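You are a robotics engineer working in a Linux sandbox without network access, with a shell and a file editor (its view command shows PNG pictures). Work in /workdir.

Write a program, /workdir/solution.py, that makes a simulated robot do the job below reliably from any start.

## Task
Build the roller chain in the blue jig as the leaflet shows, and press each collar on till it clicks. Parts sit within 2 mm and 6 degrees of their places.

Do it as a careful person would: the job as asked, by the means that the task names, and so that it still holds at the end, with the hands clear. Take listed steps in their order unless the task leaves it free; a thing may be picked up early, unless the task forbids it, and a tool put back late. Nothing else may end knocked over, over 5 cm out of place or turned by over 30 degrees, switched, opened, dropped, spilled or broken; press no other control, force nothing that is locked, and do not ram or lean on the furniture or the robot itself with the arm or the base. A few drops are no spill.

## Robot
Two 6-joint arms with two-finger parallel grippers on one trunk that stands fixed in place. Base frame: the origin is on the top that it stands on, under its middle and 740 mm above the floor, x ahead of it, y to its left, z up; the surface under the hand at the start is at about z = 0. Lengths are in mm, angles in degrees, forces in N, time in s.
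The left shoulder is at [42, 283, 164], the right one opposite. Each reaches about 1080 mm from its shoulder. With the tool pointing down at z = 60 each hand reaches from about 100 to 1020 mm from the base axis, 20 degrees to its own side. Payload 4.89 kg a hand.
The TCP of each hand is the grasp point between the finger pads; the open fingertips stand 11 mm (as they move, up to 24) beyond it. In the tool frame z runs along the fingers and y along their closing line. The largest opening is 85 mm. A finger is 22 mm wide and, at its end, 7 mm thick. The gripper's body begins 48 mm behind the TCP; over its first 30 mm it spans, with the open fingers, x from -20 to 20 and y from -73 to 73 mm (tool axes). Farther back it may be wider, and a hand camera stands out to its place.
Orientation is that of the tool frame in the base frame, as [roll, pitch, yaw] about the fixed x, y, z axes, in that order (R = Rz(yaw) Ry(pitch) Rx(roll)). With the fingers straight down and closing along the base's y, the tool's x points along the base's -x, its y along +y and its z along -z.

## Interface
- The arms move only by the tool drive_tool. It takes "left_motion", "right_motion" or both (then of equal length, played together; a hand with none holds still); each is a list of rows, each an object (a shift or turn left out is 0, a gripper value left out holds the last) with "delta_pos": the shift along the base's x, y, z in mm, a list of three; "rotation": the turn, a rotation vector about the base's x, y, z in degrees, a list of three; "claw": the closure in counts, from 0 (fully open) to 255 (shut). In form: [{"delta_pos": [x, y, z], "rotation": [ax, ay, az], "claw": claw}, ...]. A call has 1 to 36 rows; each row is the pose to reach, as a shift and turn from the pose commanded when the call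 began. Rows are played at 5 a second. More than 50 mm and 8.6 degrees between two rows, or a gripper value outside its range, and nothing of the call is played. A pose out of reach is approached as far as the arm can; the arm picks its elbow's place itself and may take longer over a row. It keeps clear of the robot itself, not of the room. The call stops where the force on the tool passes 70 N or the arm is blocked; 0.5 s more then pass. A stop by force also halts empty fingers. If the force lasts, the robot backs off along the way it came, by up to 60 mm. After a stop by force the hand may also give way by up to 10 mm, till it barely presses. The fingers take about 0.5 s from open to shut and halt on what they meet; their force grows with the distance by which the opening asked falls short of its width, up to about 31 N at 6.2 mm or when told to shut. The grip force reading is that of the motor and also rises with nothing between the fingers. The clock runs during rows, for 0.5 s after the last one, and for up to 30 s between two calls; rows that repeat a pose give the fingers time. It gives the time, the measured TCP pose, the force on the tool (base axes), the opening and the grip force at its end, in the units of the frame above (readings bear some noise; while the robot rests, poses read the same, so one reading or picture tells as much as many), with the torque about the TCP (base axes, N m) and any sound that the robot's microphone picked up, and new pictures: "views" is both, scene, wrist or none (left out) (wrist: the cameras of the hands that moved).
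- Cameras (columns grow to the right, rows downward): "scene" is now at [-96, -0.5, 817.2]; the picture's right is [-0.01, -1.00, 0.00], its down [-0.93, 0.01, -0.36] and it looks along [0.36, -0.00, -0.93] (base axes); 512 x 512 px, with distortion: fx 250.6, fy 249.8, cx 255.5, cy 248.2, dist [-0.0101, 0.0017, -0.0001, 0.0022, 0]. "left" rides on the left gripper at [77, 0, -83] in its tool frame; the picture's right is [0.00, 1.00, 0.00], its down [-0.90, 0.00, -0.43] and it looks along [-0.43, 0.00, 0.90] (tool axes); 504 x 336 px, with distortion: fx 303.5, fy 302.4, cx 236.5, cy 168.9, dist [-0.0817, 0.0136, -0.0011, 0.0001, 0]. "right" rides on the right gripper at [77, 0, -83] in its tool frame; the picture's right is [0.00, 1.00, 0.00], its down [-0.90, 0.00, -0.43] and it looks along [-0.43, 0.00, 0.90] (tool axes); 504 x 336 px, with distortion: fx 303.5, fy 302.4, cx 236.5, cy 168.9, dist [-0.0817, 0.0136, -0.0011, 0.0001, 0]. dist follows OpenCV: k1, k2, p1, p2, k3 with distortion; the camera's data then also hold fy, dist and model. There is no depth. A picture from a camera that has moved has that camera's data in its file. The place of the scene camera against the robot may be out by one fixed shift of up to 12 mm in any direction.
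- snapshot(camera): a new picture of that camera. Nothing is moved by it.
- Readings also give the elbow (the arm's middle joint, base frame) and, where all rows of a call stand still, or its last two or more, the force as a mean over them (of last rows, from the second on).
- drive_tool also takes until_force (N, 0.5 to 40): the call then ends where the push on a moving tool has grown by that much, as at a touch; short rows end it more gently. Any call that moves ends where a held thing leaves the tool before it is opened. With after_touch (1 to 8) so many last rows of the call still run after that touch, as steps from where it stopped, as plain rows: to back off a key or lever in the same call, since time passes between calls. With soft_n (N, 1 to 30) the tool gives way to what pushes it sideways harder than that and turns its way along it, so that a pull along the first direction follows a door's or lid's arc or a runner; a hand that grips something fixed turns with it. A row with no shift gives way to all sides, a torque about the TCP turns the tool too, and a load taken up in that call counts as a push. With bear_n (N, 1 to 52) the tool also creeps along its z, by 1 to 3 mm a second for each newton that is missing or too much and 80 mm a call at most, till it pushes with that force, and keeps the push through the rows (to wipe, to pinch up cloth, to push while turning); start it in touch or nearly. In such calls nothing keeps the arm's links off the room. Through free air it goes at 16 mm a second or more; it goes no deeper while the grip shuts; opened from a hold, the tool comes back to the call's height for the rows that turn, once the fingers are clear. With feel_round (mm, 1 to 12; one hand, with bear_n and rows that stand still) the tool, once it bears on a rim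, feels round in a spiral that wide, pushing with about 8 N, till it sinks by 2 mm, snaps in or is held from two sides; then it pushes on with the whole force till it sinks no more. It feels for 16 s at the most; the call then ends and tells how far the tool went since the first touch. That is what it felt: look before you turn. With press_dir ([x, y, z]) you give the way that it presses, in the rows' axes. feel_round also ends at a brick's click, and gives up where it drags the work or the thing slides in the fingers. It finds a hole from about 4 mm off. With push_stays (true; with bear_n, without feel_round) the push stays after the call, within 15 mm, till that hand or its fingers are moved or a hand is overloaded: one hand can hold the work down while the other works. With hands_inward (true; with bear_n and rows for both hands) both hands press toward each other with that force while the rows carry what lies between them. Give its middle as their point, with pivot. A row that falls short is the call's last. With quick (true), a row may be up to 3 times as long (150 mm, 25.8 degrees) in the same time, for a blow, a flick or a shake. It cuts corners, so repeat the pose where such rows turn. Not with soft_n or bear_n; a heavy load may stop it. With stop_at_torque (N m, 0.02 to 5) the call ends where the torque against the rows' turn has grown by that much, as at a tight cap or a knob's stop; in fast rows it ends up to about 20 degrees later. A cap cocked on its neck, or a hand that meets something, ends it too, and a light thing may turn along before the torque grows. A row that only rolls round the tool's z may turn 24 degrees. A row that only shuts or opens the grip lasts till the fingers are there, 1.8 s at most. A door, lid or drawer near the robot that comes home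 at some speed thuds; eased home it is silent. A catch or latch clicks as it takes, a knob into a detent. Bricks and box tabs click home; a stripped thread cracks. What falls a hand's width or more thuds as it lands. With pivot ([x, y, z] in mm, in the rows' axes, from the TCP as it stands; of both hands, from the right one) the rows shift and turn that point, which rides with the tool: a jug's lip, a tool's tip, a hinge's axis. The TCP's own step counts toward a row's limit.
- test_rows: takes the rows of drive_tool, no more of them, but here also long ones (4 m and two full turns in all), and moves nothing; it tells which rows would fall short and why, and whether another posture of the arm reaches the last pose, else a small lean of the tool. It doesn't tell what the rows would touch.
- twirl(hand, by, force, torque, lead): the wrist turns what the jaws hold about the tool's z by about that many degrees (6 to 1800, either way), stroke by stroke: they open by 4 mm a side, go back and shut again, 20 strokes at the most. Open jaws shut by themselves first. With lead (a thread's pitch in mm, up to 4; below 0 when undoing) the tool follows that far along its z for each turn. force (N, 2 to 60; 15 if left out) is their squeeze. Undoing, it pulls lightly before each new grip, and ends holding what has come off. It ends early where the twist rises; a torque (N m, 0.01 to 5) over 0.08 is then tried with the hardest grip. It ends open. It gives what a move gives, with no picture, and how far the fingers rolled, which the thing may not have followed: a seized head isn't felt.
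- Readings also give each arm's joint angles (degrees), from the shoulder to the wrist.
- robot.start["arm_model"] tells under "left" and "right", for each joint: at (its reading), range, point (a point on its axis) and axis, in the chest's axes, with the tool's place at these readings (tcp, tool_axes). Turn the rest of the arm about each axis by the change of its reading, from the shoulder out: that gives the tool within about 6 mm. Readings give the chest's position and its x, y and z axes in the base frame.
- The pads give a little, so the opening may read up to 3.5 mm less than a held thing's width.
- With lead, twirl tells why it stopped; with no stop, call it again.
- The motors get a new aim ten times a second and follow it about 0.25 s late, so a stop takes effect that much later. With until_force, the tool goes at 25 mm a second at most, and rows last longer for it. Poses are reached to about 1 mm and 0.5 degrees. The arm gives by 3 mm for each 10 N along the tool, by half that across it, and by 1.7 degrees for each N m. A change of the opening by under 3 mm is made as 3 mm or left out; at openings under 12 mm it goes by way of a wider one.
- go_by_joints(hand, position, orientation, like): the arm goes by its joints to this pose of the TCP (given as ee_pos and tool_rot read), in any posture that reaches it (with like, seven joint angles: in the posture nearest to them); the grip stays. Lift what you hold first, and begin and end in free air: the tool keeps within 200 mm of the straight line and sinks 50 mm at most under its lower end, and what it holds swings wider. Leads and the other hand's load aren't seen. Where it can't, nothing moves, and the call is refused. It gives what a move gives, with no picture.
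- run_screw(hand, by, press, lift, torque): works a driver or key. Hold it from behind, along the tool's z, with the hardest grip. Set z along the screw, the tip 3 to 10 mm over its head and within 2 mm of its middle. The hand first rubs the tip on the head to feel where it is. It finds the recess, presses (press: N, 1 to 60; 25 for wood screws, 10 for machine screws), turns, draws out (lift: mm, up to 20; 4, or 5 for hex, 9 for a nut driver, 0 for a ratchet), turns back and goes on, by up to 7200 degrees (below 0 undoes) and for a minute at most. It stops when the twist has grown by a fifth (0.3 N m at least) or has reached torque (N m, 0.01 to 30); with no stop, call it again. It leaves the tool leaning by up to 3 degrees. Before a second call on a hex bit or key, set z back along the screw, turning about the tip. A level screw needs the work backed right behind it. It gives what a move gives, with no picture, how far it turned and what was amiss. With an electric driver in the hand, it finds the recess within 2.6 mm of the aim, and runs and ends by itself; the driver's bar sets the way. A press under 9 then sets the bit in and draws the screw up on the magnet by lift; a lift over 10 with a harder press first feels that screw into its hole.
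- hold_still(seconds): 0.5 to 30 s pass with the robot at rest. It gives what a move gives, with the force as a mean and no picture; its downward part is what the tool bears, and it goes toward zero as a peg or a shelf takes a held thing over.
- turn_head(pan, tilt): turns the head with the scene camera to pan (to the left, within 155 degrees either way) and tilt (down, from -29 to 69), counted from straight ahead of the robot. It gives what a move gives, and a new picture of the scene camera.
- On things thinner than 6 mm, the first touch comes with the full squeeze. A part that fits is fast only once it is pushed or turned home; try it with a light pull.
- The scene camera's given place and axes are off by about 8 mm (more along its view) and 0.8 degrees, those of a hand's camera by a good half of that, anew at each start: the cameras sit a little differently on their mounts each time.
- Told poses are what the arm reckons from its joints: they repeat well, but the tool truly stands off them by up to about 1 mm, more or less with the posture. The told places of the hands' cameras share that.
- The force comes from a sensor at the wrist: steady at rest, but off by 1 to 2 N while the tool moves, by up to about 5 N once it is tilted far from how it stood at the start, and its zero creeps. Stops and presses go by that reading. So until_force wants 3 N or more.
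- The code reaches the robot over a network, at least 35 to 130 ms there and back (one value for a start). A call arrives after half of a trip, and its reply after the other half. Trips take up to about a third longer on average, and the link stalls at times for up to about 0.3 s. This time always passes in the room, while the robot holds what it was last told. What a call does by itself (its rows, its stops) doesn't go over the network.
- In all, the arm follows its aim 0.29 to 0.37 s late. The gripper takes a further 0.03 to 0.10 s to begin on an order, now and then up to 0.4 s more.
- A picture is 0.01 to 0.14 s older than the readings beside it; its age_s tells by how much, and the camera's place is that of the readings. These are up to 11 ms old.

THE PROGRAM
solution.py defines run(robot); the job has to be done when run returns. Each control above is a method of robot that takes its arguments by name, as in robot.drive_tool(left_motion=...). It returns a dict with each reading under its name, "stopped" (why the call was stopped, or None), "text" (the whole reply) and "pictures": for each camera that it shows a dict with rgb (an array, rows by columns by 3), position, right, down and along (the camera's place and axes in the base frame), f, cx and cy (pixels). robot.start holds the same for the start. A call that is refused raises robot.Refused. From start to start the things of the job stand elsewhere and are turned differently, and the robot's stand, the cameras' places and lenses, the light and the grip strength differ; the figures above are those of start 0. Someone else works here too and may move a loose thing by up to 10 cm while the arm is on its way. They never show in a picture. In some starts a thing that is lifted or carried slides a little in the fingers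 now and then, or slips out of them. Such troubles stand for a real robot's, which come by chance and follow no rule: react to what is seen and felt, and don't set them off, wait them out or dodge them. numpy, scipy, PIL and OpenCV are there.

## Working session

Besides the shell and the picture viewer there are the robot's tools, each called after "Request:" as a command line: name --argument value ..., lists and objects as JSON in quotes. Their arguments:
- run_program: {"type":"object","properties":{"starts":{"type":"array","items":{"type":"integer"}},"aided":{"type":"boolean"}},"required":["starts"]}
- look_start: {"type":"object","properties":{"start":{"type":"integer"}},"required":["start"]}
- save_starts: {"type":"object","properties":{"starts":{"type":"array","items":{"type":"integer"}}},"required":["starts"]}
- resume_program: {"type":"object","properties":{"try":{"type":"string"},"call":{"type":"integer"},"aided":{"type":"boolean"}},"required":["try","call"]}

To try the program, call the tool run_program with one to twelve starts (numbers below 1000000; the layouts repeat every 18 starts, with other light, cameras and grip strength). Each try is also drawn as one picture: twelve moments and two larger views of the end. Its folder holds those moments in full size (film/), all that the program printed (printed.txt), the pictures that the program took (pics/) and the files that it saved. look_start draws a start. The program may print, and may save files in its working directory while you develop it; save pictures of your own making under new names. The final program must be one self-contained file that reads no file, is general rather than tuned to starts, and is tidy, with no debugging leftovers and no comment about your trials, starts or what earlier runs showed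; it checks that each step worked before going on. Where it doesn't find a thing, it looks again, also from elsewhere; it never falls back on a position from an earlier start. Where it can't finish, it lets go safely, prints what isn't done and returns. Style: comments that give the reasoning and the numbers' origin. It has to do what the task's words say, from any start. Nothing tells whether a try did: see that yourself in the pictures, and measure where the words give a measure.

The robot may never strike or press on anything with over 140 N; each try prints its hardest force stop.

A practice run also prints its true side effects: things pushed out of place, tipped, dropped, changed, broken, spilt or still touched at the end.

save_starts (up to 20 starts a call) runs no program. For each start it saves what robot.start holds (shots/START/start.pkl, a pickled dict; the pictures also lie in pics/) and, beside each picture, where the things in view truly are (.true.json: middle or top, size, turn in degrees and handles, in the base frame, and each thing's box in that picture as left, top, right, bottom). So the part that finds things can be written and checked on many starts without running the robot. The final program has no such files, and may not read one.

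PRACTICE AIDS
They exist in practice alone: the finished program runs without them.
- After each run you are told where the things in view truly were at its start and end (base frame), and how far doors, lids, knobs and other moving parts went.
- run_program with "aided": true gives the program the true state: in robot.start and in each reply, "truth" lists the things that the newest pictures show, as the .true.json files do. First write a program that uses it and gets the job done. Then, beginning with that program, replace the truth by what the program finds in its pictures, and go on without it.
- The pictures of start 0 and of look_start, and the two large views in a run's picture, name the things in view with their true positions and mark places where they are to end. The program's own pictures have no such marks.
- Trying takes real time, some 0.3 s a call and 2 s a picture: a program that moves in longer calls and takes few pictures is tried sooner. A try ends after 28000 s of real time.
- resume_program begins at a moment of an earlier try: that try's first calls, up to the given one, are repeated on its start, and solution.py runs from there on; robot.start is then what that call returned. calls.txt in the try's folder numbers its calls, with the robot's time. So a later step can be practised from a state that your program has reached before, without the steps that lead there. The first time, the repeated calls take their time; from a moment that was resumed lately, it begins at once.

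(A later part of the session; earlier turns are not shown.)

```bash
cd /workdir && cat src/d_find.py src/e_arm.py
```

```text
# ---------------------------------------------------------------------------------------------
# Finding the jig and the parts
# ---------------------------------------------------------------------------------------------

def grid_points(xs, ys, z):
    x, y = np.meshgrid(xs, ys, indexing="ij")
    return np.stack([x, y, np.full_like(x, z)], -1)


def disc(radius):
    return cv2.getStructuringElement(cv2.MORPH_ELLIPSE, (2 * radius + 1, 2 * radius + 1))


def balance(pictures):
    """Sets a camera's gains by the mat, the commonest colour on the bench; a camera's cast may be strong."""
    points = grid_points(np.arange(100, 430, 6.0), np.arange(-450, 250, 6.0), 0.0).reshape(-1, 3)
    seen = mat = np.concatenate([picture.at(picture.raw, points)[picture.shows(points)] for picture in pictures])
    for _ in range(3):
        miss = abs(chroma_of(seen) - np.median(chroma_of(mat), axis=0)).max(1)
        mat = seen[miss <= np.quantile(miss, 0.4)]
    pictures[0].camera.gains = np.float32((42, 90, 73)) / np.median(mat, axis=0)


def find_slab(picture, colour, half, top):
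    """The x, y and yaw of the patch of that colour which best has that size at that height, or None."""
    points = grid_points(np.arange(50, 600, 2.0), np.arange(-680, 400, 2.0), top)
    patches = picture.sample(picture.colour(colour), picture.pixels(points)) > 0.5
    patches[patches] = picture.shows(points[patches])
    # Close the gaps that parts lying on it leave.
    labels, count = ndimage.label(ndimage.binary_closing(patches, iterations=3))
    best, least = None, 0.35
    for label in 1 + np.argsort(np.bincount(labels.ravel(), minlength=2)[1:])[::-1][:min(count, 8)]:
        middle, sides, angle = cv2.minAreaRect(points[labels == label][:, :2].astype(np.float32))
        # A side face adds up to 10 mm to the width, hence the looser measure across.
        wrong = abs(max(sides) / (2 * half[0]) - 1) + 0.4 * abs(min(sides) / (2 * half[1]) - 1)
        if wrong < least:
            best, least = (*middle, wrap(angle + (90 if sides[1] > sides[0] else 0) - 90, 180) + 90), wrong
    return best


def calibrate(pictures, jig):
    """Fits the camera's mounting error and the jig's place to pictures of the jig from one hand.

    Gives the jig as this arm reckons it, and how well the pictures agree.
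    """
    camera = pictures[0].camera
    balance(pictures)

    def outline_of(outline):
        def trial(values):
            camera.set_error(values[3:])
            return placed(outline, *frame_at(values))
        return trial

    # The scene camera may have put the jig 25 mm out, so first try at which shift it is blue within and not without.
    patches = [picture.patches("blue") for picture in pictures]
    shifts = grid_points(np.arange(-36, 37, 3.0), np.arange(-36, 37, 3.0), 0.0).reshape(-1, 3)
    inside, outside = (shifts[:, None] + placed(rectangle(JIG_HALF, JIG_TOP, by), *jig)[:, 0] for by in (6, -8))
    match = 0.0
    for picture, patch in zip(pictures, patches):
        contrast = picture.sample(patch, picture.pixels(inside)) - picture.sample(patch, picture.pixels(outside))
        match += np.average(contrast, axis=1, weights=picture.shows(inside) * picture.shows(outside) + 1e-6)
    spread = np.array([10, 10, 2, 5, 5, 5, 0.5, 0.5, 0.5])
    values = np.r_[(jig[0] + shifts[match.argmax()])[:2], bearing(jig[1][:, 0]), np.zeros(6)]
    # The hand camera's told place puts it up to 30 pixels out.
    values = fit(pictures, outline_of(JIG_RIM), values, spread, (30, 20, 12, 8), patches)
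    values = fit(pictures, outline_of(JIG_RIM), values, spread, (8, 5))
    whole = np.concatenate([JIG_RIM, JIG_MARKS])
    values = fit(pictures, outline_of(whole), values, spread, (4, 3, 2, 2))
    face = placed(rectangle(JIG_HALF, JIG_TOP, 8), *frame_at(values))[:, 0]
    seen = np.concatenate([picture.at(picture.chroma, face)[picture.shows(face)] for picture in pictures])
    # The mat's redness depends on glare; the jig's doesn't.
    camera.tint = float(np.median(seen[:, 0])) + 0.35
    # The rim alone would agree with a jig that is shifted along itself, so the marks have to agree too.
    rim, marks = ([picture.support(outline[picture.shows(outline[:, 0])]) for picture in pictures]
                  for outline in (placed(JIG_RIM, *frame_at(values)), placed(JIG_MARKS, *frame_at(values))))
    return frame_at(values), min(*rim, np.median(marks))


def align(scene, jig):
    """Corrects the scene camera's told place, which puts things up to 25 mm out, by the known jig."""
    def rim(values):
        scene.camera.set_error(values)
        return placed(JIG_RIM, *jig)

    fit([scene], rim, np.zeros(6), (7, 7, 9, 0.6, 0.6, 0.6), (12, 8, 5, 3, 2), [scene.patches("blue")])


class Plan:
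    """A picture laid out flat on the bench, to be searched for round edges and faces.

    A level plane at another height shows as this plan scaled about the point under the camera.
    """

    def __init__(self, picture):
        self.picture, self.eye = picture, picture.eye
        self.step = self.eye[2] / 380  # a little finer than the pixels
        centre = self.eye - picture.axes[2] * self.eye[2] / picture.axes[2, 2]
        offsets = np.arange(-430, 430) * self.step
        self.points = grid_points(centre[0] + offsets, centre[1] + offsets, 0.0)
        self.pixels = picture.pixels(self.points)
        coarse = picture.shows(self.points[2::4, 2::4]).astype(np.uint8)
        self.shown = cv2.erode(cv2.resize(coarse, self.pixels.shape[:2], interpolation=cv2.INTER_NEAREST),
                               np.ones((7, 7), np.uint8)).astype(np.float32)
        flat = cv2.GaussianBlur(picture.sample(np.log(picture.smooth + 20), self.pixels), (0, 0), 0.7)
        down, across = np.gradient(flat, axis=(0, 1))
        xx, yy, xy = (down * down).sum(2), (across * across).sum(2), (down * across).sum(2)
        # An edge's direction as a doubled angle, so that light on dark counts like dark on light.
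        weight = self.shown / (xx + yy + 0.05 ** 2)
        self.direction = ((xx - yy) * weight, 2 * xy * weight)

    def colour(self, name):
        return self.picture.sample(self.picture.colour(name), self.pixels) * self.shown

    def scale(self, z):
        return self.eye[2] / (self.eye[2] - z)

    def lifted(self, image, z):
        """An image of the plan, moved so that each cell tells of the point at height z over it."""
        scale = self.scale(z)
        under = (self.eye[:2] - self.points[0, 0, :2]) / self.step
        matrix = np.array([[scale, 0, under[1] * (1 - scale)], [0, scale, under[0] * (1 - scale)]])
        return cv2.warpAffine(image, matrix, image.shape, flags=cv2.INTER_LINEAR | cv2.WARP_INVERSE_MAP)

    def offsets(self, z, radius):
        size = self.step / self.scale(z)
        half = int(radius / size) + 3
        return *(np.mgrid[-half:half + 1, -half:half + 1] * size), size

    def ring(self, z, radius):
        """How much of a circle at that height is lined with edges."""
        x, y, size = self.offsets(z, radius)
        r2 = x * x + y * y + 1e-9
        weight = np.exp(-0.5 * ((np.sqrt(r2) - radius) / (0.7 * size)) ** 2)
        weight /= weight.sum()
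        kernels = ((x * x - y * y) / r2 * weight, 2 * x * y / r2 * weight)
        return self.lifted(sum(cv2.filter2D(field, -1, kernel) for field, kernel in zip(self.direction, kernels)), z)

    def face(self, image, z, inner, outer):
        """The mean of an image over a flat ring at that height."""
        x, y, size = self.offsets(z, outer)
        r = np.hypot(x, y)
        kernel = ramp(outer - r, -size / 2, size / 2) * (ramp(r - inner, -size / 2, size / 2) if inner else 1)
        return self.lifted(cv2.filter2D(image, -1, kernel / kernel.sum()), z)

    def bar(self, image, z, length, width, yaw):
        """By how much an image is greater within a level bar than beside it and beyond its ends."""
        x, y, _ = self.offsets(z, length / 2 + 9)
        along, across = (abs(x * way[0] + y * way[1]) for way in (heading(yaw), heading(yaw + 90)))
        along, across = along - length / 2, across - width / 2
        within = (along < -3) & (across < -1.5)
        beside = (along < -7) & (abs(across - 4.5) < 1.5)
        beyond = (abs(along - 6) < 2) & (across < 0)
        kernel = within / within.sum() - beside / beside.sum() - beyond / beyond.sum()
        return self.lifted(cv2.filter2D(image, -1, kernel), z)

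    def peaks(self, score, least, apart, most=16):
        """The places, best first, where score is the greatest of its surroundings."""
        size = 2 * int(apart / self.step) + 1
        cells = np.argwhere((score >= least) & (score == cv2.dilate(score, np.ones((size, size), np.uint8))))
        cells = sorted(map(tuple, cells), key=lambda cell: -score[cell])[:most]
        return [(self.points[cell].copy(), float(score[cell])) for cell in cells]


# Spreads of fits: a part slides over its floor, turns on it too, or may lean on something.
SLIDING, TURNING, LEANING = (3, 3, 0, 0, 0, 0), (3, 3, 0, 0, 0, 5), (3, 3, 6, 10, 10, 5)


def find_pins(plan, floor, ground):
    """Standing pins: a steel rim on ground of that colour and a small steel disc straight over it."""
    grey, rim, top = plan.colour("grey"), floor + HEAD_TOP, floor + HEIGHT["pin"]
    head = plan.ring(rim, HEAD_RADIUS).clip(0) * plan.face(grey, rim, 4.5, 6.5)
    tip = plan.ring(top, TIP_RADIUS).clip(0) * plan.face(grey, top, 0, 1.8)
    on_ground = ramp(plan.face(plan.colour(ground), floor, 9.5, 13), 0.1, 0.3)
    pins = []
    for place, score in plan.peaks(np.sqrt(abs(head * (tip + 0.1))) * on_ground, 0.22, 12):
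        pin = fit_part([plan.picture], resting("pin", place + floor * UP), SLIDING, (2, 1.5))
        pins.append(replace(pin, score=pin.score * min(1.0, score / 0.45)))
    return pins


def find_lying(plan, kind, length, width, z, known):
    """Steel parts on their sides: grey bars that aren't known parts. A pin's head may be at either end."""
    grey, yaws = plan.colour("grey"), np.arange(0, 180, 15)
    if kind == "link":
        # Close the window, 12 mm wide, between its two plates.
        grey = cv2.morphologyEx(grey, cv2.MORPH_CLOSE, disc(round(9 / plan.step)))
    elif kind == "plate":
        # Only its upper edge shows, which is too thin for these steps of yaw.
        grey = cv2.dilate(grey, disc(round((width - HEIGHT[kind]) / 2 / plan.step)))
    scores = np.array([plan.bar(grey, z, length, width, yaw) for yaw in yaws])
    parts = []
    for place, _ in plan.peaks(cv2.GaussianBlur(scores.max(0), (0, 0), 1.0), 0.5, 25, 5):
        row, column = np.round((place - plan.points[0, 0])[:2] / plan.step).astype(int)
        yaw = yaws[scores[:, row, column].argmax()]
        guesses = [resting(kind, place, yaw + turned, True) for turned in ((90, -90) if kind == "pin" else (-5, 0, 5))]
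        if not any(other.score > 0.85 and in_line(plan.picture, guesses[0], other) for other in known):
            fits = [fit_part([plan.picture], guess, TURNING, (5, 3, 2, 1.5)) for guess in guesses]
            parts.append(max(fits, key=lambda part: part.score))
    # Half hidden, too many things look like a bar.
    return [part for part in parts if plan.picture.shows(part.body, border=8).all()]


def find_plates(plan, top):
    """Outer plates and roller links: two steel eyes a pitch apart, with steel between them."""
    picture, grey = plan.picture, plan.colour("grey")
    eye = (plan.ring(top, HOLE_RADIUS) + plan.ring(top, EYE_RADIUS)).clip(0) * plan.face(grey, top, 6, 10.5) ** 2
    eyes = [place + top * UP for place, _ in plan.peaks(eye, 0.4, 10, 30)]
    parts = []
    for a, b in combinations(eyes, 2):
        face = np.linspace(a, b, 13)[2:-2]
        if abs(gap(a, b) - PITCH) > 4.5 or picture.at(picture.colour("grey"), face).mean() < 0.7:
            continue
        # Plates are 1.6 to 3 times as bright as the mat and yellowish, links 0.8 to 1.9 times and bluish.
        red, blue = np.median(picture.at(picture.chroma, face), axis=0) - (picture.camera.tint, 0)
        brightness = np.median(picture.at(picture.smooth, face)[:, 1]) / picture.mat_brightness
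        beside = np.concatenate([face + 19 * heading(bearing(b - a) + side) for side in (90, -90)])
        on_rest = picture.at(picture.colour("wood"), beside).mean() > 0.25
        kind = "plate" if brightness + 5 * (red - blue) + 0.5 * on_rest > 1.95 else "link"
        if top < HEIGHT[kind]:
            continue
        part = fit_part([picture], resting(kind, (a + b) / 2 - HEIGHT[kind] * UP, bearing(b - a)), TURNING)
        leaning = part if part.score > 0.8 else fit_part([picture], part, LEANING, (4, 3, 2, 1.5))
        parts.append(leaning if leaning.lean > 5 else part)
    return parts


def find_brass(plan):
    """Rough places of collars, whichever way they lie: small patches of brass."""
    brass, z = plan.colour("brass"), 13.0
    score = plan.face(brass, z, 0, 8.5) - plan.face(brass + 0.5 * plan.colour("wood"), z, 13, 17)
    return [Part("collar", place + (z - HEIGHT["collar"]) * UP, np.eye(3), min(1.0, value / 0.5))
            for place, value in plan.peaks(score, 0.25, 14)]


def find_parts(plan, on_edge=False):
    parts = [*find_pins(plan, 0.0, "mat"), *find_pins(plan, JIG_TOP, "blue"), *find_brass(plan),
             *find_plates(plan, HEIGHT["plate"]), *find_plates(plan, HEIGHT["link"]),
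             *find_plates(plan, HEIGHT["link"] + JIG_TOP)]
    return [*parts, *find_lying(plan, "pin", HEIGHT["pin"], 2 * SHANK_RADIUS, 6.0, parts),
            *find_lying(plan, "link", LENGTH, HEIGHT["link"], 14.0, parts),
            *(find_lying(plan, "plate", LENGTH + 3, 10.0, 21.0, parts) if on_edge else ())]


def measure(pictures, part, floors):
    """The part as two close looks from different heights show it, on whichever floor they agree on."""
    def trials(yaw, lying, spread):
        for floor in floors:
            trial = resting(kind, np.r_[part.middle[:2], floor], yaw, lying)
            trial = trial.moved((sight * (trial.middle[2] - part.middle[2]) / sight[2]) * (1, 1, 0))
            yield fit_part(pictures, trial, spread, (6, 4, 3, 2, 1.5))

    kind, sight, yaw = part.kind, part.middle - pictures[-1].eye, bearing(part.axes[:, 0])
    spread = SLIDING if kind in ROUND and not part.lying else TURNING
    best = max(trials(yaw, part.lying, spread), key=lambda trial: trial.score)
    others = []
    if best.score < 0.8 and kind == "collar":
        others = [trial for yaw in range(0, 180, 20) for trial in trials(yaw, True, (3, 3, 0, 0, 0, 10))]
    elif best.score < 0.8 and kind != "pin":
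        others = [fit_part(pictures, start, LEANING, (8, 6, 4, 3, 2, 1.5)) for start in (part, best)]
    return max([best, *others], key=lambda trial: trial.score)


def in_line(picture, part, other):
    """Whether the picture shows the two at one spot, as one part taken for two heights would be."""
    if part.kind != other.kind and (part.kind in ROUND or other.kind in ROUND):
        return False
    a, b = ((each.middle if part.lying or other.lying else each.top) - picture.eye for each in (part, other))
    return np.linalg.norm(np.cross(a, b)) < 11 * np.linalg.norm(a)


# ---------------------------------------------------------------------------------------------
# The arms. A pose is [x, y, z, yaw, pitch] of the TCP. At yaw 0 the fingers close along y, with
# the camera on the robot's side; a positive pitch turns the camera up about the closing line.
# ---------------------------------------------------------------------------------------------

SIDE = {"right": 1, "left": -1}
OTHER = {"right": "left", "left": "right"}

# From robot.start["arm_model"].
BASE_X, BASE_Y, SHOULDER_Z = 60.0, 420.0, 164.0
UPPER_ARM, FOREARM, OFFSET, NECK, HAND = 425.0, 392.2, 134.0, 100.0, 242.0


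def make_pose(place, yaw, pitch=0.0):
    return np.array([*place, yaw, pitch], float)


def at_height(pose, z):
    return make_pose((pose[0], pose[1], z), *pose[3:])


def tool_axes(pose):
    ahead, pitch = heading(pose[3]), math.radians(pose[4])
    return np.array([math.sin(pitch) * UP - math.cos(pitch) * ahead, heading(pose[3] + 90),
                     -math.cos(pitch) * UP - math.sin(pitch) * ahead]).T


def pose_of(place, axes):
    return make_pose(place, bearing(axes[:, 1]) - 90, math.degrees(math.atan2(axes[2, 0], -axes[2, 2])))


def arm_base(hand):
    return np.array([BASE_X, -BASE_Y * SIDE[hand], 0.0])


def arm_heading(hand, wrist):
    """Where the arm's plane points: it passes the wrist by OFFSET on the outer side."""
    reach = wrist - arm_base(hand)
    return bearing(reach) - SIDE[hand] * math.degrees(math.asin(OFFSET / max(OFFSET, gap(reach, (0, 0)))))


def unwound(hand, pose):
    """The pose with its yaw counted so that turning to it never takes the wrist through its stop."""
    ahead = arm_heading(hand, pose[:3] - HAND * tool_axes(pose)[:, 2])
    return make_pose(pose[:3], ahead + wrap(pose[3] - ahead), pose[4])


def parked(hand, swing):
    """High over the bench. Swung inward, the arm turns its wide shoulder away from the parts."""
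    side = SIDE[hand]
    return make_pose(arm_base(hand) + turn(UP, side * swing) @ (380, side * OFFSET, 640), side * swing)


def row_of_balls(a, b, radius, count):
    return np.c_[np.linspace(a, b, count), np.full(count, radius)]


# Balls as x, y, z and radius, sized from the pictures and from the poses that test_rows refuses.
HEAD_MOUNT = np.concatenate([row_of_balls((0, 0, 10), (0, 0, 65), 34, 3),
                             row_of_balls((-20, 0, 105), (-240, 0, 620), 35, 14), [(-96, 0, 830, 65)]])
# A block overhangs the mount's foot, and the robot doesn't keep clear of it by itself: its two corners.
BLOCK = np.array([(-50.0, -27.0, 80.0), (73.0, 27.0, 105.0)])
MOUNT_SOLIDS = [arc(0, 30, 60, 16)[:, 0], np.array(list(product(*BLOCK.T)))]
# The gripper: linkage, body, fingers, the camera on its bracket, and a housing opposite to it.
GRIPPER = np.array([(0, 45, -68, 22), (0, -45, -68, 22), (0, 0, -100, 38), (0, 25, -28, 20), (0, -25, -28, 20),
                    (0, 0, 5, 18), (0, 0, 5, 18), (40, 0, -108, 24), (68, 0, -97, 20),
                    *((-44, y, z, 21) for y in (8, -8) for z in (-95, -122))], float)
# Those are for openings up to 33 mm. Fully open, linkage and fingers have moved by so much (see finger_boxes).
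SPREAD = np.zeros_like(GRIPPER)
SPREAD[:7, 1:3] = (7, 0), (-7, 0), (0, 0), (30, -10), (-30, -10), (39, -11), (-39, -11)


def arm_balls(hand, pose, opening=0.0):
    """Balls that fill the arm, as (base to upper arm, elbow to wrist, hand); None if out of reach."""
    axes, base = tool_axes(pose), arm_base(hand)
    wrist = pose[:3] - HAND * axes[:, 2]
    direction = arm_heading(hand, wrist)
    ahead, left = heading(direction), heading(direction + 90)
    inward, shoulder = SIDE[hand] * left, base + SHOULDER_Z * UP
    neck = np.cross(axes[:, 2], left)
    # Keep off the wrist's singular posture and 7 degrees off its last joint's stops.
    if np.linalg.norm(neck) < 0.6 or abs(math.degrees(math.atan2(neck @ axes[:, 1], -neck @ axes[:, 0]))) > 168:
        return None
    knuckle = wrist - NECK * neck / np.linalg.norm(neck) - OFFSET * inward
    out, up = (knuckle - shoulder) @ ahead, knuckle[2] - SHOULDER_Z
    span = math.hypot(out, up)
    # The elbow folds to a span of 118 mm and stretches to 817 mm.
    if gap(wrist, base) < OFFSET + 30 or not 128 < span < 806:
        return None
    rise = math.atan2(up, out) + math.acos((UPPER_ARM ** 2 + span ** 2 - FOREARM ** 2) / (2 * UPPER_ARM * span))
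    if rise > math.radians(170):
        return None
    elbow = shoulder + UPPER_ARM * (math.cos(rise) * ahead + math.sin(rise) * UP)
    beside = OFFSET * inward
    upper = [[(*(base + 10 * UP), 76)], row_of_balls(base + 70 * UP, shoulder, 83, 3),
             row_of_balls(shoulder + beside / 2, shoulder + beside, 63, 2),
             row_of_balls(shoulder + beside, elbow + beside, 54, 9)]
    lower = [row_of_balls(elbow + beside, elbow, 61, 3), row_of_balls(elbow, knuckle, 44, 10),
             row_of_balls(knuckle, knuckle + beside, 45, 4)]
    gripper = GRIPPER + SPREAD * ramp(opening, 33, 85)
    grip = [row_of_balls(knuckle + beside, wrist, 45, 3), row_of_balls(wrist, pose[:3] - 140 * axes[:, 2], 39, 3),
            np.c_[pose[:3] + gripper[:, :3] @ axes.T, gripper[:, 3]]]
    return tuple(np.concatenate(balls) for balls in (upper, lower, grip))


def ball_gap(a, b):
    return float((np.linalg.norm(a[:, None, :3] - b[:, :3], axis=2) - a[:, 3:] - b[:, 3]).min())


@cache
def finger_points(opening):
    """Points on the faces of both fingers, at most 6 mm apart, in the tool frame."""
    points = []
    for half, y0, y1, z0, z1 in finger_boxes(opening)[:3]:
        lines = [np.linspace(a, b, int((b - a) / 6) + 2) for a, b in ((-half, half), (y0, y1), (z0, z1))]
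        box = np.stack(np.meshgrid(*lines, indexing="ij"), -1)
        face = np.ones(box.shape[:3], bool)
        face[1:-1, 1:-1, 1:-1] = False
        points += [box[face], box[face] * (1, -1, 1)]
    return np.concatenate(points)
```

```bash
cd /workdir && cat src/f_bench.py
```

```text
# ---------------------------------------------------------------------------------------------
# The bench: what stands on it, and how much room that leaves
# ---------------------------------------------------------------------------------------------

class Leaflet:
    """An A3 sheet that stands like a tent, given by the middle of its front edge and its yaw."""
    HALF, LENGTH, DEPTH, LEAN = 210.0, 297.0, 200.0, 63.0
    SLOPE = turn((0, 1, 0), -LEAN)[:, 0]

    def __init__(self, values):
        self.first = self.values = np.array(values, float)

    @classmethod
    def outline(cls, values, inset=0.0):
        """Its front edge and the lower part of its sides, which have the mat behind them."""
        a, b = (cls.SLOPE * inset + (0, side * (cls.HALF - inset), 0) for side in (1, -1))
        edges = [segment(a, b, 20), segment(a, a + 170 * cls.SLOPE, 10), segment(b, b + 170 * cls.SLOPE, 10)]
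        return placed(np.concatenate(edges), *frame_at(values))

    @classmethod
    def find_all(cls, scene, nearest):
        """Tries all places beyond x = nearest for a frame that is white within and not without."""
        white = cv2.GaussianBlur(scene.colour("grey"), (0, 0), 1.5)
        places = grid_points(np.arange(nearest, 640, 10.0), np.arange(-560, 760, 12.0), 0.0).reshape(-1, 3)
        yaws = np.arange(-24, 25, 4.0)
        scores = np.array([sum(sign * scene.sample(white, scene.pixels(
            places[:, None] + cls.outline((0, 0, yaw), 14 * sign)[:, 0])).mean(1) for sign in (1, -1)) for yaw in yaws])
        leaflets = []
        while scores.max() > 0.4:
            yaw, k = np.unravel_index(scores.argmax(), scores.shape)
            guess = (*places[k, :2], yaws[yaw])
            leaflets.append(cls(fit([scene], cls.outline, guess, (10, 10, 3), (4, 3, 2), [100 * white])))
            scores[:, abs(places[:, 1] - places[k, 1]) < 1.8 * cls.HALF] = 0
        return leaflets

    def refine(self, pictures):
        """The scene camera may be 20 mm out; the calibrated hand cameras know better."""
        images = [picture.patches("mat") for picture in pictures]
        self.values = fit(pictures, self.outline, self.first, (10, 10, 2), (22, 14, 8, 4, 3), images)

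    def distance(self, points):
        local = (points - (*self.values[:2], 0)) @ turn(UP, self.values[2])
        deep, across, z = local[..., 0], local[..., 1], local[..., 2]
        front = z * self.SLOPE[0] - deep * self.SLOPE[2]
        outside = np.maximum(np.maximum(front, z - self.LENGTH * self.SLOPE[2]), deep - self.DEPTH)
        return np.hypot(np.maximum(outside, 0), np.maximum(abs(across) - self.HALF, 0))


class Slab:
    """The rest or the board. Parts may lie on them or against them, and they aren't fixed."""

    def __init__(self, colour, solids, foot):
        """foot is how far down its sides its colour goes."""
        self.colour, self.solids, self.foot, self.values = colour, solids, foot, None
        self.half, self.top = solids[0][2, :2], solids[0][2, 2]

    def outline(self, eye, values, inset=0.0):
        rim = placed(rectangle(self.half, self.top, inset), *frame_at(values))
        rim[(np.cross(rim[:, 1], UP) * (eye - rim[:, 0])).sum(1) > 0, 0, 2] = self.foot
        return rim

    def match(self, picture, patch, values):
        """For each point of its outline: 1 with its colour within and not without, 0 if unseen, else -1."""
        inside, outside = (self.outline(picture.eye, values, inset)[:, 0] for inset in (3, -3))
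        contrast = picture.at(patch, inside) - picture.at(patch, outside)
        return np.where(contrast > 30, 1, -1) * picture.shows(inside) * picture.shows(outside)

    def follow(self, picture):
        """Fits it where it was last seen, and where the picture shows a whole patch like it."""
        def outline(values):
            return self.outline(picture.eye, values)

        patch, known = picture.patches(self.colour), self.values
        best = 20 if known is None else max(20, self.match(picture, patch, known).sum())
        for guess in (known, find_slab(picture, self.colour, self.half, self.top)):
            if guess is not None:
                values = fit([picture], outline, guess, (4, 4, 2), (10, 6, 3, 2), [patch])
                # A piece of a leaflet looks just like a piece of the board, so a far place has to match better.
                match = self.match(picture, patch, values).sum() - 60 * (known is not None and gap(values, known) > 80)
                if match > best:
                    best, self.values = match, values

    def floors(self, part):
        """The heights at which it may hold that part."""
        near = self.values is None or (abs(part.into(*frame_at(self.values)).middle[:2]) < self.half + 15).all()
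        return {solid[0, 2] for solid in self.solids if near}


class Bench:
    CELL = 2.0
    SURE = 0.75  # parts score 0.8 or more, their look-alikes 0.7 at the most

    def __init__(self, scene, jig):
        self.jig, self.overviews, self.plate_falls = jig, [], []
        self.loose, self.built, self.refuted = [], [], []  # the last weren't there on a close look
        self.leaflets = Leaflet.find_all(scene, jig[0][0] + 90)
        self.slabs = [Slab("wood", REST_SOLIDS, 0.0), Slab("white", BOARD_SOLIDS, BOARD_TOP)]
        for slab in self.slabs:
            slab.follow(scene)
        # The mat ends at a wall on the right and at the back.
        wide = grid_points(np.arange(0, 1000, 8.0), np.arange(-1100, 400, 8.0), 0.0)
        mat = (scene.sample(scene.colour("mat"), scene.pixels(wide)) > 0.5) & scene.shows(wide)
        mat = wide[ndimage.binary_opening(mat, np.ones((5, 5)))]
        self.right_wall, self.back_wall = mat[:, 1].min(), mat[:, 0].max()
        self.points = grid_points(np.arange(-60, 660, self.CELL),
                                  np.arange(self.right_wall, jig[0][1] + 520, self.CELL), 0.0)
        self.bare, self.red = np.zeros((2, *self.points.shape[:2]), bool)

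    def on_grid(self, plan, image):
        scale, corner = self.CELL / plan.step, (self.points[0, 0] - plan.points[0, 0]) / plan.step
        return cv2.warpAffine(image, np.array([[scale, 0, corner[1]], [0, scale, corner[0]]]), self.bare.shape[::-1],
                              flags=cv2.INTER_LINEAR | cv2.WARP_INVERSE_MAP) > 0.5

    def note(self, picture, close_to=None):
        """Takes in what a hand camera shows, and gives the cells that it saw and those that were bare.

        A cell is bare if mat shows behind its foot or behind the point 12 mm over it. From afar a
        cell may be hidden by anything, so only a close look can take the bareness away again.
        """
        plan = Plan(picture)
        mat, red = plan.colour("mat"), plan.colour("red")
        seen = self.on_grid(plan, np.minimum(plan.shown, plan.lifted(plan.shown, BOARD_TOP)))
        if close_to is None:
            self.overviews = self.overviews[-11:] + [picture]
            for leaflet in self.leaflets:
                leaflet.refine(self.overviews)
        else:
            self.bare &= ~(seen & (np.linalg.norm(self.points[..., :2] - close_to[:2], axis=2) < 50))
        bare = self.on_grid(plan, np.maximum(mat, plan.lifted(mat, BOARD_TOP)))
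        self.bare |= bare
        self.red |= self.on_grid(plan, np.minimum(red, plan.lifted(red, FENCE_TOP - 6)))
        for slab in self.slabs:
            slab.follow(picture)
        self.note_parts(plan, close_to)
        return seen, bare

    def note_parts(self, plan, close_to):
        picture = plan.picture
        found = []
        for part in sorted(find_parts(plan, on_edge=bool(self.plate_falls)), key=lambda part: -part.score):
            sight = np.linspace(picture.eye, part.middle, 120)
            printed = any(leaflet.distance(sight).min() < 4 for leaflet in self.leaflets)
            twice = any(in_line(picture, part, other) for other in found + self.built)
            # The chain's bright rims look like bars.
            twice |= part.lying and any(other.meets(sight, 2) for other in self.built)
            on_jig = abs(part.into(*self.jig).middle)
            post = part.kind == "pin" and gap(on_jig, (POST_X, 0)) < 14
            # A plate on its edge looks like the jig's label or a dish's rim, so it counts only where one has fallen.
            rim = part.kind == "plate" and part.lying and (
                gap(on_jig, (0, JIG_HALF[1])) < 16 or all(gap(part.middle, place) > 180 for place in self.plate_falls))
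            if part.score >= self.SURE and not (printed or twice or post or rim):
                found.append(part)
        for old in self.loose:
            spots = old.middle + (old.body - old.middle) * 0.7
            gone = picture.shows(spots).all() and picture.at(picture.colour("mat"), spots).mean() > 0.85
            gone |= close_to is not None and gap(old.middle, close_to) < 25
            if not gone and not any(in_line(picture, new, old) for new in found):
                found.append(old)
        self.loose = found

    def doubt(self, part):
        return sum(other.kind == part.kind and gap(other.middle, part.middle) < 30 for other in self.refuted)

    def trusted(self):
        """The loose parts, without what has twice turned out to be something else."""
        return [part for part in self.loose if self.doubt(part) < 2]

    def in_the_way(self, part):
        """Whether the fingers, which reach 31 mm to either side of the chain, could meet the part."""
        x, y, _ = abs(part.into(*self.jig).body).T
        return bool(((x < JIG_HALF[0]) & (y < 33)).any())

    def floors(self, part):
        """The heights at which a part that was seen there may rest."""
        x, y, _ = abs(part.into(*self.jig).middle)
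        floors = {0.0}.union(*(slab.floors(part) for slab in self.slabs))
        if x < JIG_HALF[0] + 10 and y < JIG_HALF[1] + 10:
            return {*floors, JIG_TOP, *(round(other.top[2], 1) for other in self.built if other.kind not in ROUND)}
        return {*floors, FENCE_TOP}

    def fixtures(self):
        """The jig, and the slabs that have been found, each as its solids and its frame."""
        return [(JIG_SOLIDS, self.jig),
                *((slab.solids, frame_at(slab.values)) for slab in self.slabs if slab.values is not None)]

    def room(self, hand, pose, opening, others):
        """How many mm the arm keeps from walls, leaflets, the head's mount, itself and other balls."""
        balls = arm_balls(hand, pose, opening)
        if balls is None:
            return -math.inf
        upper, lower, grip = balls
        moving = np.concatenate([upper[4:], lower, grip])
        x, y, radius = moving[:, 0], moving[:, 1], moving[:, 3]
        # The robot keeps 15 mm from itself, and more from its arms' bases; the walls are known to 10 mm.
        itself = min(ball_gap(moving, others) - 15, ball_gap(grip, others[:4]) - 25,
                     ball_gap(grip, upper) - 40, ball_gap(grip[6:], lower[:12]) - 15)
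        walls = min((y - radius).min() - self.right_wall, self.back_wall - (x + radius).max()) - 10
        low_things = (moving[:, 2] - radius)[:-len(GRIPPER)].min() - FENCE_TOP
        # The fingers' balls are 7 mm wider than the fingers.
        block = (np.linalg.norm(moving[:, :3] - moving[:, :3].clip(*BLOCK), axis=1) - radius).min() + 7
        leaflets = [(leaflet.distance(moving[:, :3]) - radius).min() for leaflet in self.leaflets]
        return min(itself, walls, low_things, block, *leaflets)


def depth_in(mask):
    """How far each cell lies inside a mask."""
    return cv2.distanceTransform(mask.astype(np.uint8), cv2.DIST_L2, 5)


class Relief:
    """The heights of the low things round a place, in cells of 1 mm, for the fingers to keep off."""
    HALF = 180
    UNKNOWN_TOP = 30.0  # over the samples, and under the fingers' linkage

    def __init__(self, bench, centre, target=None, by_feel=True):
        self.corner = centre[:2] - self.HALF
        covered, red = (cv2.warpAffine(
            mask.astype(np.uint8), np.c_[np.eye(2), (self.corner - bench.points[0, 0, :2])[::-1]] / bench.CELL,
            (2 * self.HALF,) * 2, flags=cv2.INTER_NEAREST | cv2.WARP_INVERSE_MAP, borderMode=cv2.BORDER_REPLICATE) > 0
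            for mask in (~bench.bare, bench.red))
        known = self.heights(place + solid @ axes.T for solids, (place, axes) in bench.fixtures() for solid in solids)
        covered &= depth_in(known == 0) > 4
        # Things narrower than 40 mm are parts, which are drawn below from what is known of them.
        wide = covered & (depth_in(depth_in(covered) <= 20) <= 28)
        fence = covered & (depth_in(~red) <= 2)
        # A leaning part's height is known to 2 mm only, so the fingers feel for what is under it.
        give = 2.0 * bool(target and by_feel and 1 < target.lean < 50)
        # What the target stands on is no higher than its lowest point.
        propped = target and (target.floor > 6 or give)
        standing = max(0.0, target.floor - 3 * (target.lean > 1)) if propped else self.UNKNOWN_TOP
        if target and not propped:
            wide &= depth_in(~self.footprint(target.body)) > 7
        parts = self.heights(MOUNT_SOLIDS + [part.body for part in bench.loose + bench.built if part is not target])
        self.height = np.max([wide * standing, fence * FENCE_TOP, known - give, parts], axis=0)
        self.levels = np.unique(self.height)[1:]
        self.distance = np.array([depth_in(self.height < level) - (depth_in(self.height >= level) - 1).clip(0)
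                                  for level in self.levels] + [np.full(self.height.shape, 999, np.float32)])

    def heights(self, solids):
        return np.max([self.footprint(points) * round(points[:, 2].max(), 1) for points in solids], axis=0)

    def footprint(self, points):
        hull = cv2.convexHull(np.round(points[:, 1::-1] - self.corner[::-1]).astype(np.int32))
        return cv2.fillConvexPoly(np.zeros((2 * self.HALF,) * 2, np.uint8), hull, 1) > 0

    def cells(self, points):
        return tuple(np.clip(np.round(points[:, :2] - self.corner).astype(int), 0, 2 * self.HALF - 1).T)

    def hidden(self, part, eye):
        """The share of a part, and of a margin round it, that can't be seen from there."""
        points = part.top + (part.body - part.middle)[::6] * (1.4, 1.4, 0)
        rays = np.linspace(points, points + 0.6 * (eye - points), 30).reshape(-1, 3)
        return float((self.height[self.cells(rays)] > rays[:, 2]).reshape(30, -1).any(0).mean())

    def clearance(self, points, z):
        """How far points are, sideways, from everything that reaches up to z; below 0 inside it."""
        return self.distance[(np.searchsorted(self.levels, z), *self.cells(points))]

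    def room(self, pose, opening):
        """How many mm the gripper keeps, sideways, from everything that reaches up to it."""
        fingers, body = finger_points(opening), GRIPPER[GRIPPER[:, 2] < -50]
        points = pose[:3] + np.concatenate([fingers, body[:, :3]]) @ tool_axes(pose).T
        radius = np.r_[np.zeros(len(fingers)), body[:, 3]]
        lowest = points[:, 2] - radius
        if lowest[len(fingers):].min() < 12:
            return -math.inf
        return float((self.clearance(points, lowest) - radius).min())
```

```bash
cd /workdir && cat src/g_motion.py src/h_grasp.py
```

```text
# ---------------------------------------------------------------------------------------------
# Moving
# ---------------------------------------------------------------------------------------------

class Trouble(Exception):
    """A step went wrong in a way that looking again and trying again may mend."""


class Slipped(Trouble):
    pass


class NoWay(Trouble):
    pass


class GiveUp(Exception):
    pass


COMFORT = 25.0  # room that is as good as any more
IDLE_SWING = 65.0
CLEAR_Z = 68.0  # pins in the jig reach up to 54.5 mm
HOVER_Z = 90.0  # of the TCP, so that the fingertips pass over them


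def claw_for(opening):
    """From the openings that the gripper reads at these counts."""
    return round(float(np.interp(opening, (0, 8.5, 18.2, 25.3, 35, 52, 85), (255, 229, 200, 180, 150, 100, 0))))


def between(a, b, step):
    """Poses from just after a to b, within a row's limits of 50 mm and 8.6 degrees."""
    count = math.ceil(max(np.linalg.norm(b[:3] - a[:3]) / step, np.linalg.norm(b[3:] - a[3:]) / 7.8, 0.5))
    return list(np.linspace(a, b, count + 1)[1:])


class Arms:
    """One arm works at a time, while the other is parked."""

    def __init__(self, robot):
        self.robot, self.reply, self.bench, self.hand = robot, robot.start, None, "right"
        self.cameras = {hand: Camera() for hand in SIDE}
        self.aims = {hand: self.tool(hand) for hand in SIDE}
        self.holding, self.clicked = None, False
        self.idle = {hand: np.concatenate([*arm_balls(hand, parked(hand, IDLE_SWING)), HEAD_MOUNT]) for hand in SIDE}

    def tool(self, hand=None):
        """The measured place and axes of a hand."""
        hand = hand or self.hand
        return (np.array(self.reply[f"{hand}_ee_pos"], float),
                Rotation.from_euler("xyz", self.reply[f"{hand}_tool_rot"], degrees=True).as_matrix())

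    @property
    def pose(self):
        return unwound(self.hand, pose_of(*self.aims[self.hand]))

    @property
    def width(self):
        return self.reply[f"{self.hand}_width"]

    @property
    def picture(self):
        return Picture(self.reply["pictures"][self.hand], self.cameras[self.hand], self.tool(), self.width)

    def room(self, hand, pose, opening=0.0):
        return self.bench.room(hand, pose, opening, self.idle[OTHER[hand]])

    def play(self, poses, opening=None, look=False, touch=None):
        """Drives through poses; with touch, until the push has grown by that, and tells if it did."""
        hand = self.hand
        # The arm follows a third of a second late: repeat the last pose, for a sharp picture.
        poses = poses + [poses[-1]] * 2
        while poses:
            # Twenty rows turn by less than 180 degrees, so their rotation vectors don't wrap.
            count = 36 if touch else 20
            now, poses = poses[:count], poses[count:]
            place, axes = self.aims[hand]
            rows = [{"delta_pos": (pose[:3] - place).tolist(),
                     "rotation": Rotation.from_matrix(tool_axes(pose) @ axes.T).as_rotvec(degrees=True).tolist(),
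                     **({} if opening is None else {"claw": claw_for(opening)})} for pose in now]
            options = {"until_force": touch} if touch else {}
            try:
                self.reply = self.robot.drive_tool(**{f"{hand}_motion": rows}, **options,
                                                   views="wrist" if look and not poses else "none")
            except self.robot.Refused as refusal:
                self.aims[hand] = self.tool()
                raise Trouble(f"a move was refused ({refusal})") from refusal
            self.clicked |= any(word in line for line in self.reply["text"].splitlines() if line.startswith("heard")
                                for word in ("snap", "click"))
            stopped, short = self.reply["stopped"], "out of reach" in self.reply["text"]
            # Rows count from the commanded pose, which is known exactly unless the call was cut short.
            # The arm comes to rest within 0.5 mm of it, so a greater miss is an error in that reckoning.
            astray = not poses and np.linalg.norm(self.tool()[0] - now[-1][:3]) > 1.0
            pushed = np.linalg.norm(self.reply[f"{hand}_wrist_force"]) > 3
            unknown = stopped or short or (astray and not pushed)
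            self.aims[hand] = self.tool() if unknown else (now[-1][:3], tool_axes(now[-1]))
            if self.holding and self.width < self.holding - 3:
                self.holding = None
                raise Slipped("the part slipped out of the fingers")
            if stopped and touch and "as much as was asked" in stopped:
                return True
            if stopped or short:
                raise Trouble(stopped or "a pose was out of reach")
        return False

    def go(self, *stops, step=45.0, **options):
        """Straight lines through the stops, with a pause at each so that no corner is cut."""
        poses, last = [], self.pose
        for stop in stops:
            poses += between(last, stop, step) + [stop]
            last = stop
        return self.play(poses[:-1], **options)

    def route(self, goal, lowest, opening):
        """Stops on the shortest roomy way to goal that runs no lower than lowest."""
        hand, start, goal = self.hand, self.pose, unwound(self.hand, goal)
        up, over = (at_height(pose, max(pose[2], lowest)) for pose in (start, goal))
        wish = min(COMFORT, self.room(hand, up, opening), self.room(hand, over, opening)) - 2

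        @cache
        def penalty(a, b):
            room = min(self.room(hand, pose, opening) for pose in between(stops[a], stops[b], 25))
            return 40 * max(0.0, wish - room) if room >= min(wish, 4) else math.inf

        stops = [up, over]
        if penalty(0, 1) > 0:
            places = product((-90, 0, 70, 140), range(-300, 301, 100), (min(up[2], over[2]), 300))
            detours = (unwound(hand, make_pose(self.bench.jig[0] + place, *end[3:]))
                       for place, end in product(places, (up, over)))
            stops += [pose for pose in detours if self.room(hand, pose, opening) > wish]
        # A degree takes as long as 5 mm, a stop as 60 mm. Only the legs of the best way so far are checked.
        spots = np.array(stops) * (1, 1, 1, 5, 5)
        lengths = np.linalg.norm(spots[:, None] - spots, axis=2) + 60
        costs = lengths.copy()
        for _ in range(1500):
            before, chain = dijkstra(costs, indices=0, return_predecessors=True)[1], [1]
            if before[1] < 0:
                break
            while chain[0] != 0:
                chain.insert(0, before[chain[0]])
            leg = next((leg for leg in pairwise(chain) if costs[leg] < lengths[leg] + penalty(*leg)), None)
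            if leg is None:
                way = [start, *(stops[k] for k in chain), goal]
                return [b for a, b in pairwise(way) if not np.allclose(a, b, atol=0.5)] or [goal]
            costs[leg] += penalty(*leg)
        raise NoWay("there is no free way")

    def travel(self, goal, lowest=HOVER_Z, opening=None, look=False):
        stops = self.route(goal, lowest, self.width if opening is None else opening)
        self.go(*stops, step=35.0 if self.holding else 45.0, opening=opening, look=look)

    def rise(self, z=HOVER_Z, **options):
        self.go(at_height(self.pose, max(self.pose[2], z)), **options)

    def swing(self, hand, to):
        """Turns a parked arm about its base."""
        self.hand = hand
        swings = np.linspace(SIDE[hand] * self.pose[3], to, 13)
        self.play([parked(hand, swing) for swing in swings[1:]])

    def wake(self):
        """Parks both hands, which start over the leaflets: straight up first."""
        for self.hand in SIDE:
            self.go(at_height(self.pose, max(self.pose[2], 420)), unwound(self.hand, parked(self.hand, 0)), opening=85)

    def use(self, hand):
        """Both arms can't be swung inward at once, so they change over by way of straight ahead."""
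        if hand != self.hand:
            self.travel(parked(self.hand, 0))
            self.swing(hand, 0)
            self.swing(OTHER[hand], IDLE_SWING)
            self.hand = hand

    def grip(self, width, narrowest):
        """Shuts the fingers on something that should be so wide; the pads give by up to 3.5 mm."""
        self.play([self.pose] * 2, opening=0)
        if not narrowest - 3.5 < self.width < width + 2.5:
            raise Trouble(f"the fingers closed to {self.width:.0f} mm, not {width:.0f}")
        self.holding = self.width

    def release(self, opening):
        self.holding = None
        self.play([self.pose] * 2, opening=opening)


# ---------------------------------------------------------------------------------------------
# Ways to take a part and to put it down
# ---------------------------------------------------------------------------------------------

WIDTH = {"pin": 2 * SHANK_RADIUS, "plate": 18.5, "link": 18.5, "collar": 2 * COLLAR_RADIUS}
# Fingertips over the part's floor: a pin is held above its centre of weight. They would ride up over a plate
# that they overlap by under 3 mm, so for a plate they are aimed to just bear on its floor.
TIPS = {"pin": 24.0, "plate": -0.5, "link": 7.0, "collar": 1.8}
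SLACK = {"pin": 4.0, "plate": 0.8, "link": 4.0, "collar": 2.3}  # how much higher they may be and still hold
PITCH_RANGE = (-42.0, 55.0)  # beyond it the camera or the housing opposite comes too near the mat


@dataclass
class Grasp:
    pose: np.ndarray
    width: float
    opening: float
    cost: float
    exact: bool  # good enough to build with; else the part is first set aside on the mat
    rights: bool = True  # else a lying pin can only be moved to where it can be stood up
    hand: str = ""


def grasp_pose(point, yaw, pitch, shift, tips, width, slack=math.inf):
    """Fingers round a point, moved by shift along their width, their lowest corner at height tips.

    Leaning pads reach far down only near that corner: at the point, their edge is at most slack above it.
    """
    axes, low = tool_axes(make_pose(point, yaw, pitch)), math.copysign(11, pitch)
    corner = point - (shift + low) * axes[:, 0]
    corner += axes[:, 2] * (tips - corner[2]) / axes[2, 2]
    rise = gap(corner, point) * abs(math.tan(math.radians(pitch)))
    if rise > slack:
        corner[:2] += (point - corner)[:2] * (1 - slack / rise)
    return make_pose(corner + low * axes[:, 0] - tip_reach(width) * axes[:, 2], yaw, pitch)


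def grasps_of(part):
    if part.lying:
        return [*righting_grasps(part), *(moving_grasps(part) if part.kind == "pin" else ())]
    # Only on the mat or the rest is a part's height known well enough to build with at once.
    exact = part.lean < 1 and (abs(part.floor) < 1 or (part.kind == "plate" and abs(part.floor - REST_TOP) < 1))
    return round_grasps(part, exact) if part.kind in ROUND else long_grasps(part, exact)


def round_grasps(part, exact):
    """From any side; in a tight place with the part off the pads' middle, or with the tool leaning."""
    width, lifts = WIDTH[part.kind], (0, 7) if part.kind == "pin" else (0,)
    upright = product((0,), (0, 5, -5), lifts, (10, 6))
    leaning = [(pitch, 6 * np.sign(pitch), 0, 8) for pitch in (8, -8, 15, -15, 30, -30, 42)]
    for (pitch, shift, lift, spare), yaw in product([*upright, *leaning], range(0, 360, 15)):
        pose = grasp_pose(part.middle, yaw, pitch, shift, part.floor + TIPS[part.kind] + lift, width, SLACK[part.kind])
        # A pin's fingers open wider than its head, so that they clear it in a pocket's rim too.
        yield Grasp(pose, width, max(width, 2 * HEAD_RADIUS) + spare, abs(pitch) + abs(shift) + lift + 10 - spare,
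                    exact and pitch == 0)


def long_grasps(part, exact):
    """By the waist if there is room, else with the tool leaning away, by one eye or by both ends."""
    def grasp(along, yaw, pitch, width, opening, cost, exact=False):
        point = part.middle + along * part.axes[:, 0]
        # On a part that leans on something, pitch counts from where the tips lie flush with its underside.
        slope, drop = (part.axes[:, 2] @ heading(way) for way in (yaw, yaw + 90))
        # A round edge meets the pad at one point, so there the pad's lowest corner has to be.
        flush = pitch == 0 or width == WIDTH[kind]
        under = point[2] - HEIGHT[kind] / 2 - abs(drop) * width / 2 - 11 * abs(slope) * flush
        tips = max(part.floor, under) + TIPS[kind]
        pose = grasp_pose(point, yaw, pitch + math.degrees(math.asin(slope)), 0, tips, width,
                          math.inf if flush else SLACK[kind])
        return Grasp(pose, width, opening, cost, exact)

    kind, ahead, level = part.kind, bearing(part.axes[:, 0]), part.lean < 1
    for yaw, pitch in product((ahead, ahead + 180), (0, 5, -5, 15, -15, 25, -25, 38, -38)):
        # The pads meet the hollow waist with their two edges, and the higher one would ride up over a plate.
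        if kind == "link" or pitch == 0:
            yield grasp(0, yaw, pitch, WIDTH[kind], 31, 3 * abs(pitch), exact and abs(pitch) < 10)
        if abs(part.axes[2, 0]) < 0.2:
            yield grasp(0, yaw + 90, pitch, LENGTH, 85, 20 + abs(pitch))
        # Taken askew, a part turns square to the pads as they shut.
        for side, askew in product((1, -1), (0, 20, -20, 35, -35) if level else (0,)):
            yield grasp(side * PITCH / 2, yaw + askew, pitch, 2 * EYE_RADIUS, 33 + abs(askew) / 2,
                        30 + abs(pitch) + 2 * abs(askew))


def righting_grasps(part):
    """Across a part on its side, with the tool leaning so that it can swing the part upright."""
    kind, ahead = part.kind, bearing(part.axes[:, 2])
    width = WIDTH[kind] if kind in ROUND else LENGTH
    point = part.origin + 28 * part.axes[:, 2] if kind == "pin" else part.middle
    pitches, asides = (-35, 50, -25, -10, 25, 0), (0, 4, -4, 8, -8)
    for yaw, pitch, aside, spare in product((ahead, ahead + 180), pitches, asides, (11, 7)):
        # The pads' lowest corners reach under the point, which so lies equally far from both their edges.
        inset = (point[2] - part.floor) / (abs(math.sin(math.radians(pitch))) + math.cos(math.radians(pitch)))
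        pose = grasp_pose(point, yaw, pitch, aside - np.sign(pitch) * max(0.0, 11 - inset), part.floor + 0.8, width)
        needed = upright_pitch(squared(part.into(pose[:3], tool_axes(pose))))
        # Let go within 40 degrees of upright, any part but a pin falls the right way.
        short = abs(needed - np.clip(needed, *PITCH_RANGE))
        if short < (12 if kind == "pin" else 40):
            yield Grasp(pose, width, min(85, width + spare), short + aside ** 2 / 2 + 11 - spare, False)


def moving_grasps(pin):
    """Where a lying pin can't be swung upright, it is moved first: by its shank, its head or both its ends."""
    # Leaning pads would ride up over the tapered tip.
    holds = (*product((28, 17), (0, 20, -20)), (37, 0), (44, 0))
    shank = [(along, 0, pitch, 0, WIDTH["pin"]) for along, pitch in holds]
    ends = [(HEIGHT["pin"] / 2, 90, 0, shift, HEIGHT["pin"]) for shift in (0, 7, -7)]
    head = (-5, 0, 0, 0, 2 * HEAD_RADIUS)
    for (along, turned, pitch, shift, width), flip, spare in product((*shank, *ends, head), (0, 180), (11, 6)):
        pose = grasp_pose(pin.origin + along * pin.axes[:, 2], bearing(pin.axes[:, 2]) + turned + flip, pitch, shift,
                          pin.floor + 0.8, width, slack=2.0)
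        cost = 100 + abs(along - 25) + abs(shift) + abs(pitch) + 11 - spare
        yield Grasp(pose, width, width + spare, cost, exact=False, rights=False)


def pushes_of(part, ahead):
    """Poses of the shut fingertips just behind a part, from which they can push it ahead."""
    body = part.body
    rear = (body @ ahead).min()
    end = body[body @ ahead < rear + 3].mean(0)
    # The tips go down to the part's rear end, or where that is raised, to the very rear of it.
    heights = {round(body[body @ ahead < rear + deep, 2].min() + 0.8) for deep in (8, 1)}
    for tips, turned, pitch in product(heights, range(0, 360, 45), (0, 20, -20, 35, -35)):
        pose = grasp_pose(np.r_[end[:2], tips], bearing(ahead) + turned, pitch, -11 * np.sign(pitch), tips, 0)
        fingers = pose[:3] + finger_points(0) @ tool_axes(pose).T
        front = (fingers @ ahead)[fingers[:, 2] < body[:, 2].max() + 2].max()
        # The sloping end of a leaning finger would ride up over the part.
        if pitch * tool_axes(pose)[:, 0] @ ahead < 0.1:
            yield pose + np.r_[(rear - front - 3) * ahead, 0, 0]


def squared(held):
    """A part in the tool frame, as the flat pads centre it and turn it square to themselves."""
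    closing = np.array([0.0, 1.0, 0.0])
    if held.kind in ROUND and abs(held.axes[1, 2]) < 0.7:
        across = closing - held.axes[:, 2] * held.axes[1, 2]
    else:
        nearest = np.argmax(abs(held.axes[1]))
        across = held.axes[:, nearest] * np.sign(held.axes[1, nearest])
    held = held.moved(-closing * held.middle[1], np.degrees(np.cross(across / np.linalg.norm(across), closing)))
    # All but a pin are the same either way up.
    flip = held.kind != "pin" and abs(wrap(upright_pitch(held) - np.mean(PITCH_RANGE))) > 90
    return held.moved(np.zeros(3), 180 * flip * closing)


def upright_pitch(held):
    """The tool's pitch at which the held part stands upright."""
    return math.degrees(math.atan2(held.axes[0, 2], -held.axes[2, 2]))


def hanging(held, pitch):
    """The held part about the TCP, with the tool at yaw 0 and that pitch."""
    return held.out_of(np.zeros(3), tool_axes(make_pose((0, 0, 0), 0, pitch)))


def seating_poses(held, seat):
    """The poses that put the held part on its seat, either way round."""
    pitch = upright_pitch(held)
    level = hanging(held, pitch)
    first = bearing(seat.axes[:, 0]) - (0 if held.kind in ROUND else bearing(level.axes[:, 0]))
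    return [make_pose(seat.origin - turn(UP, yaw) @ level.origin, yaw, pitch)
            for yaw in first + np.arange(0, 360, 30 if held.kind in ROUND else 180)]
```

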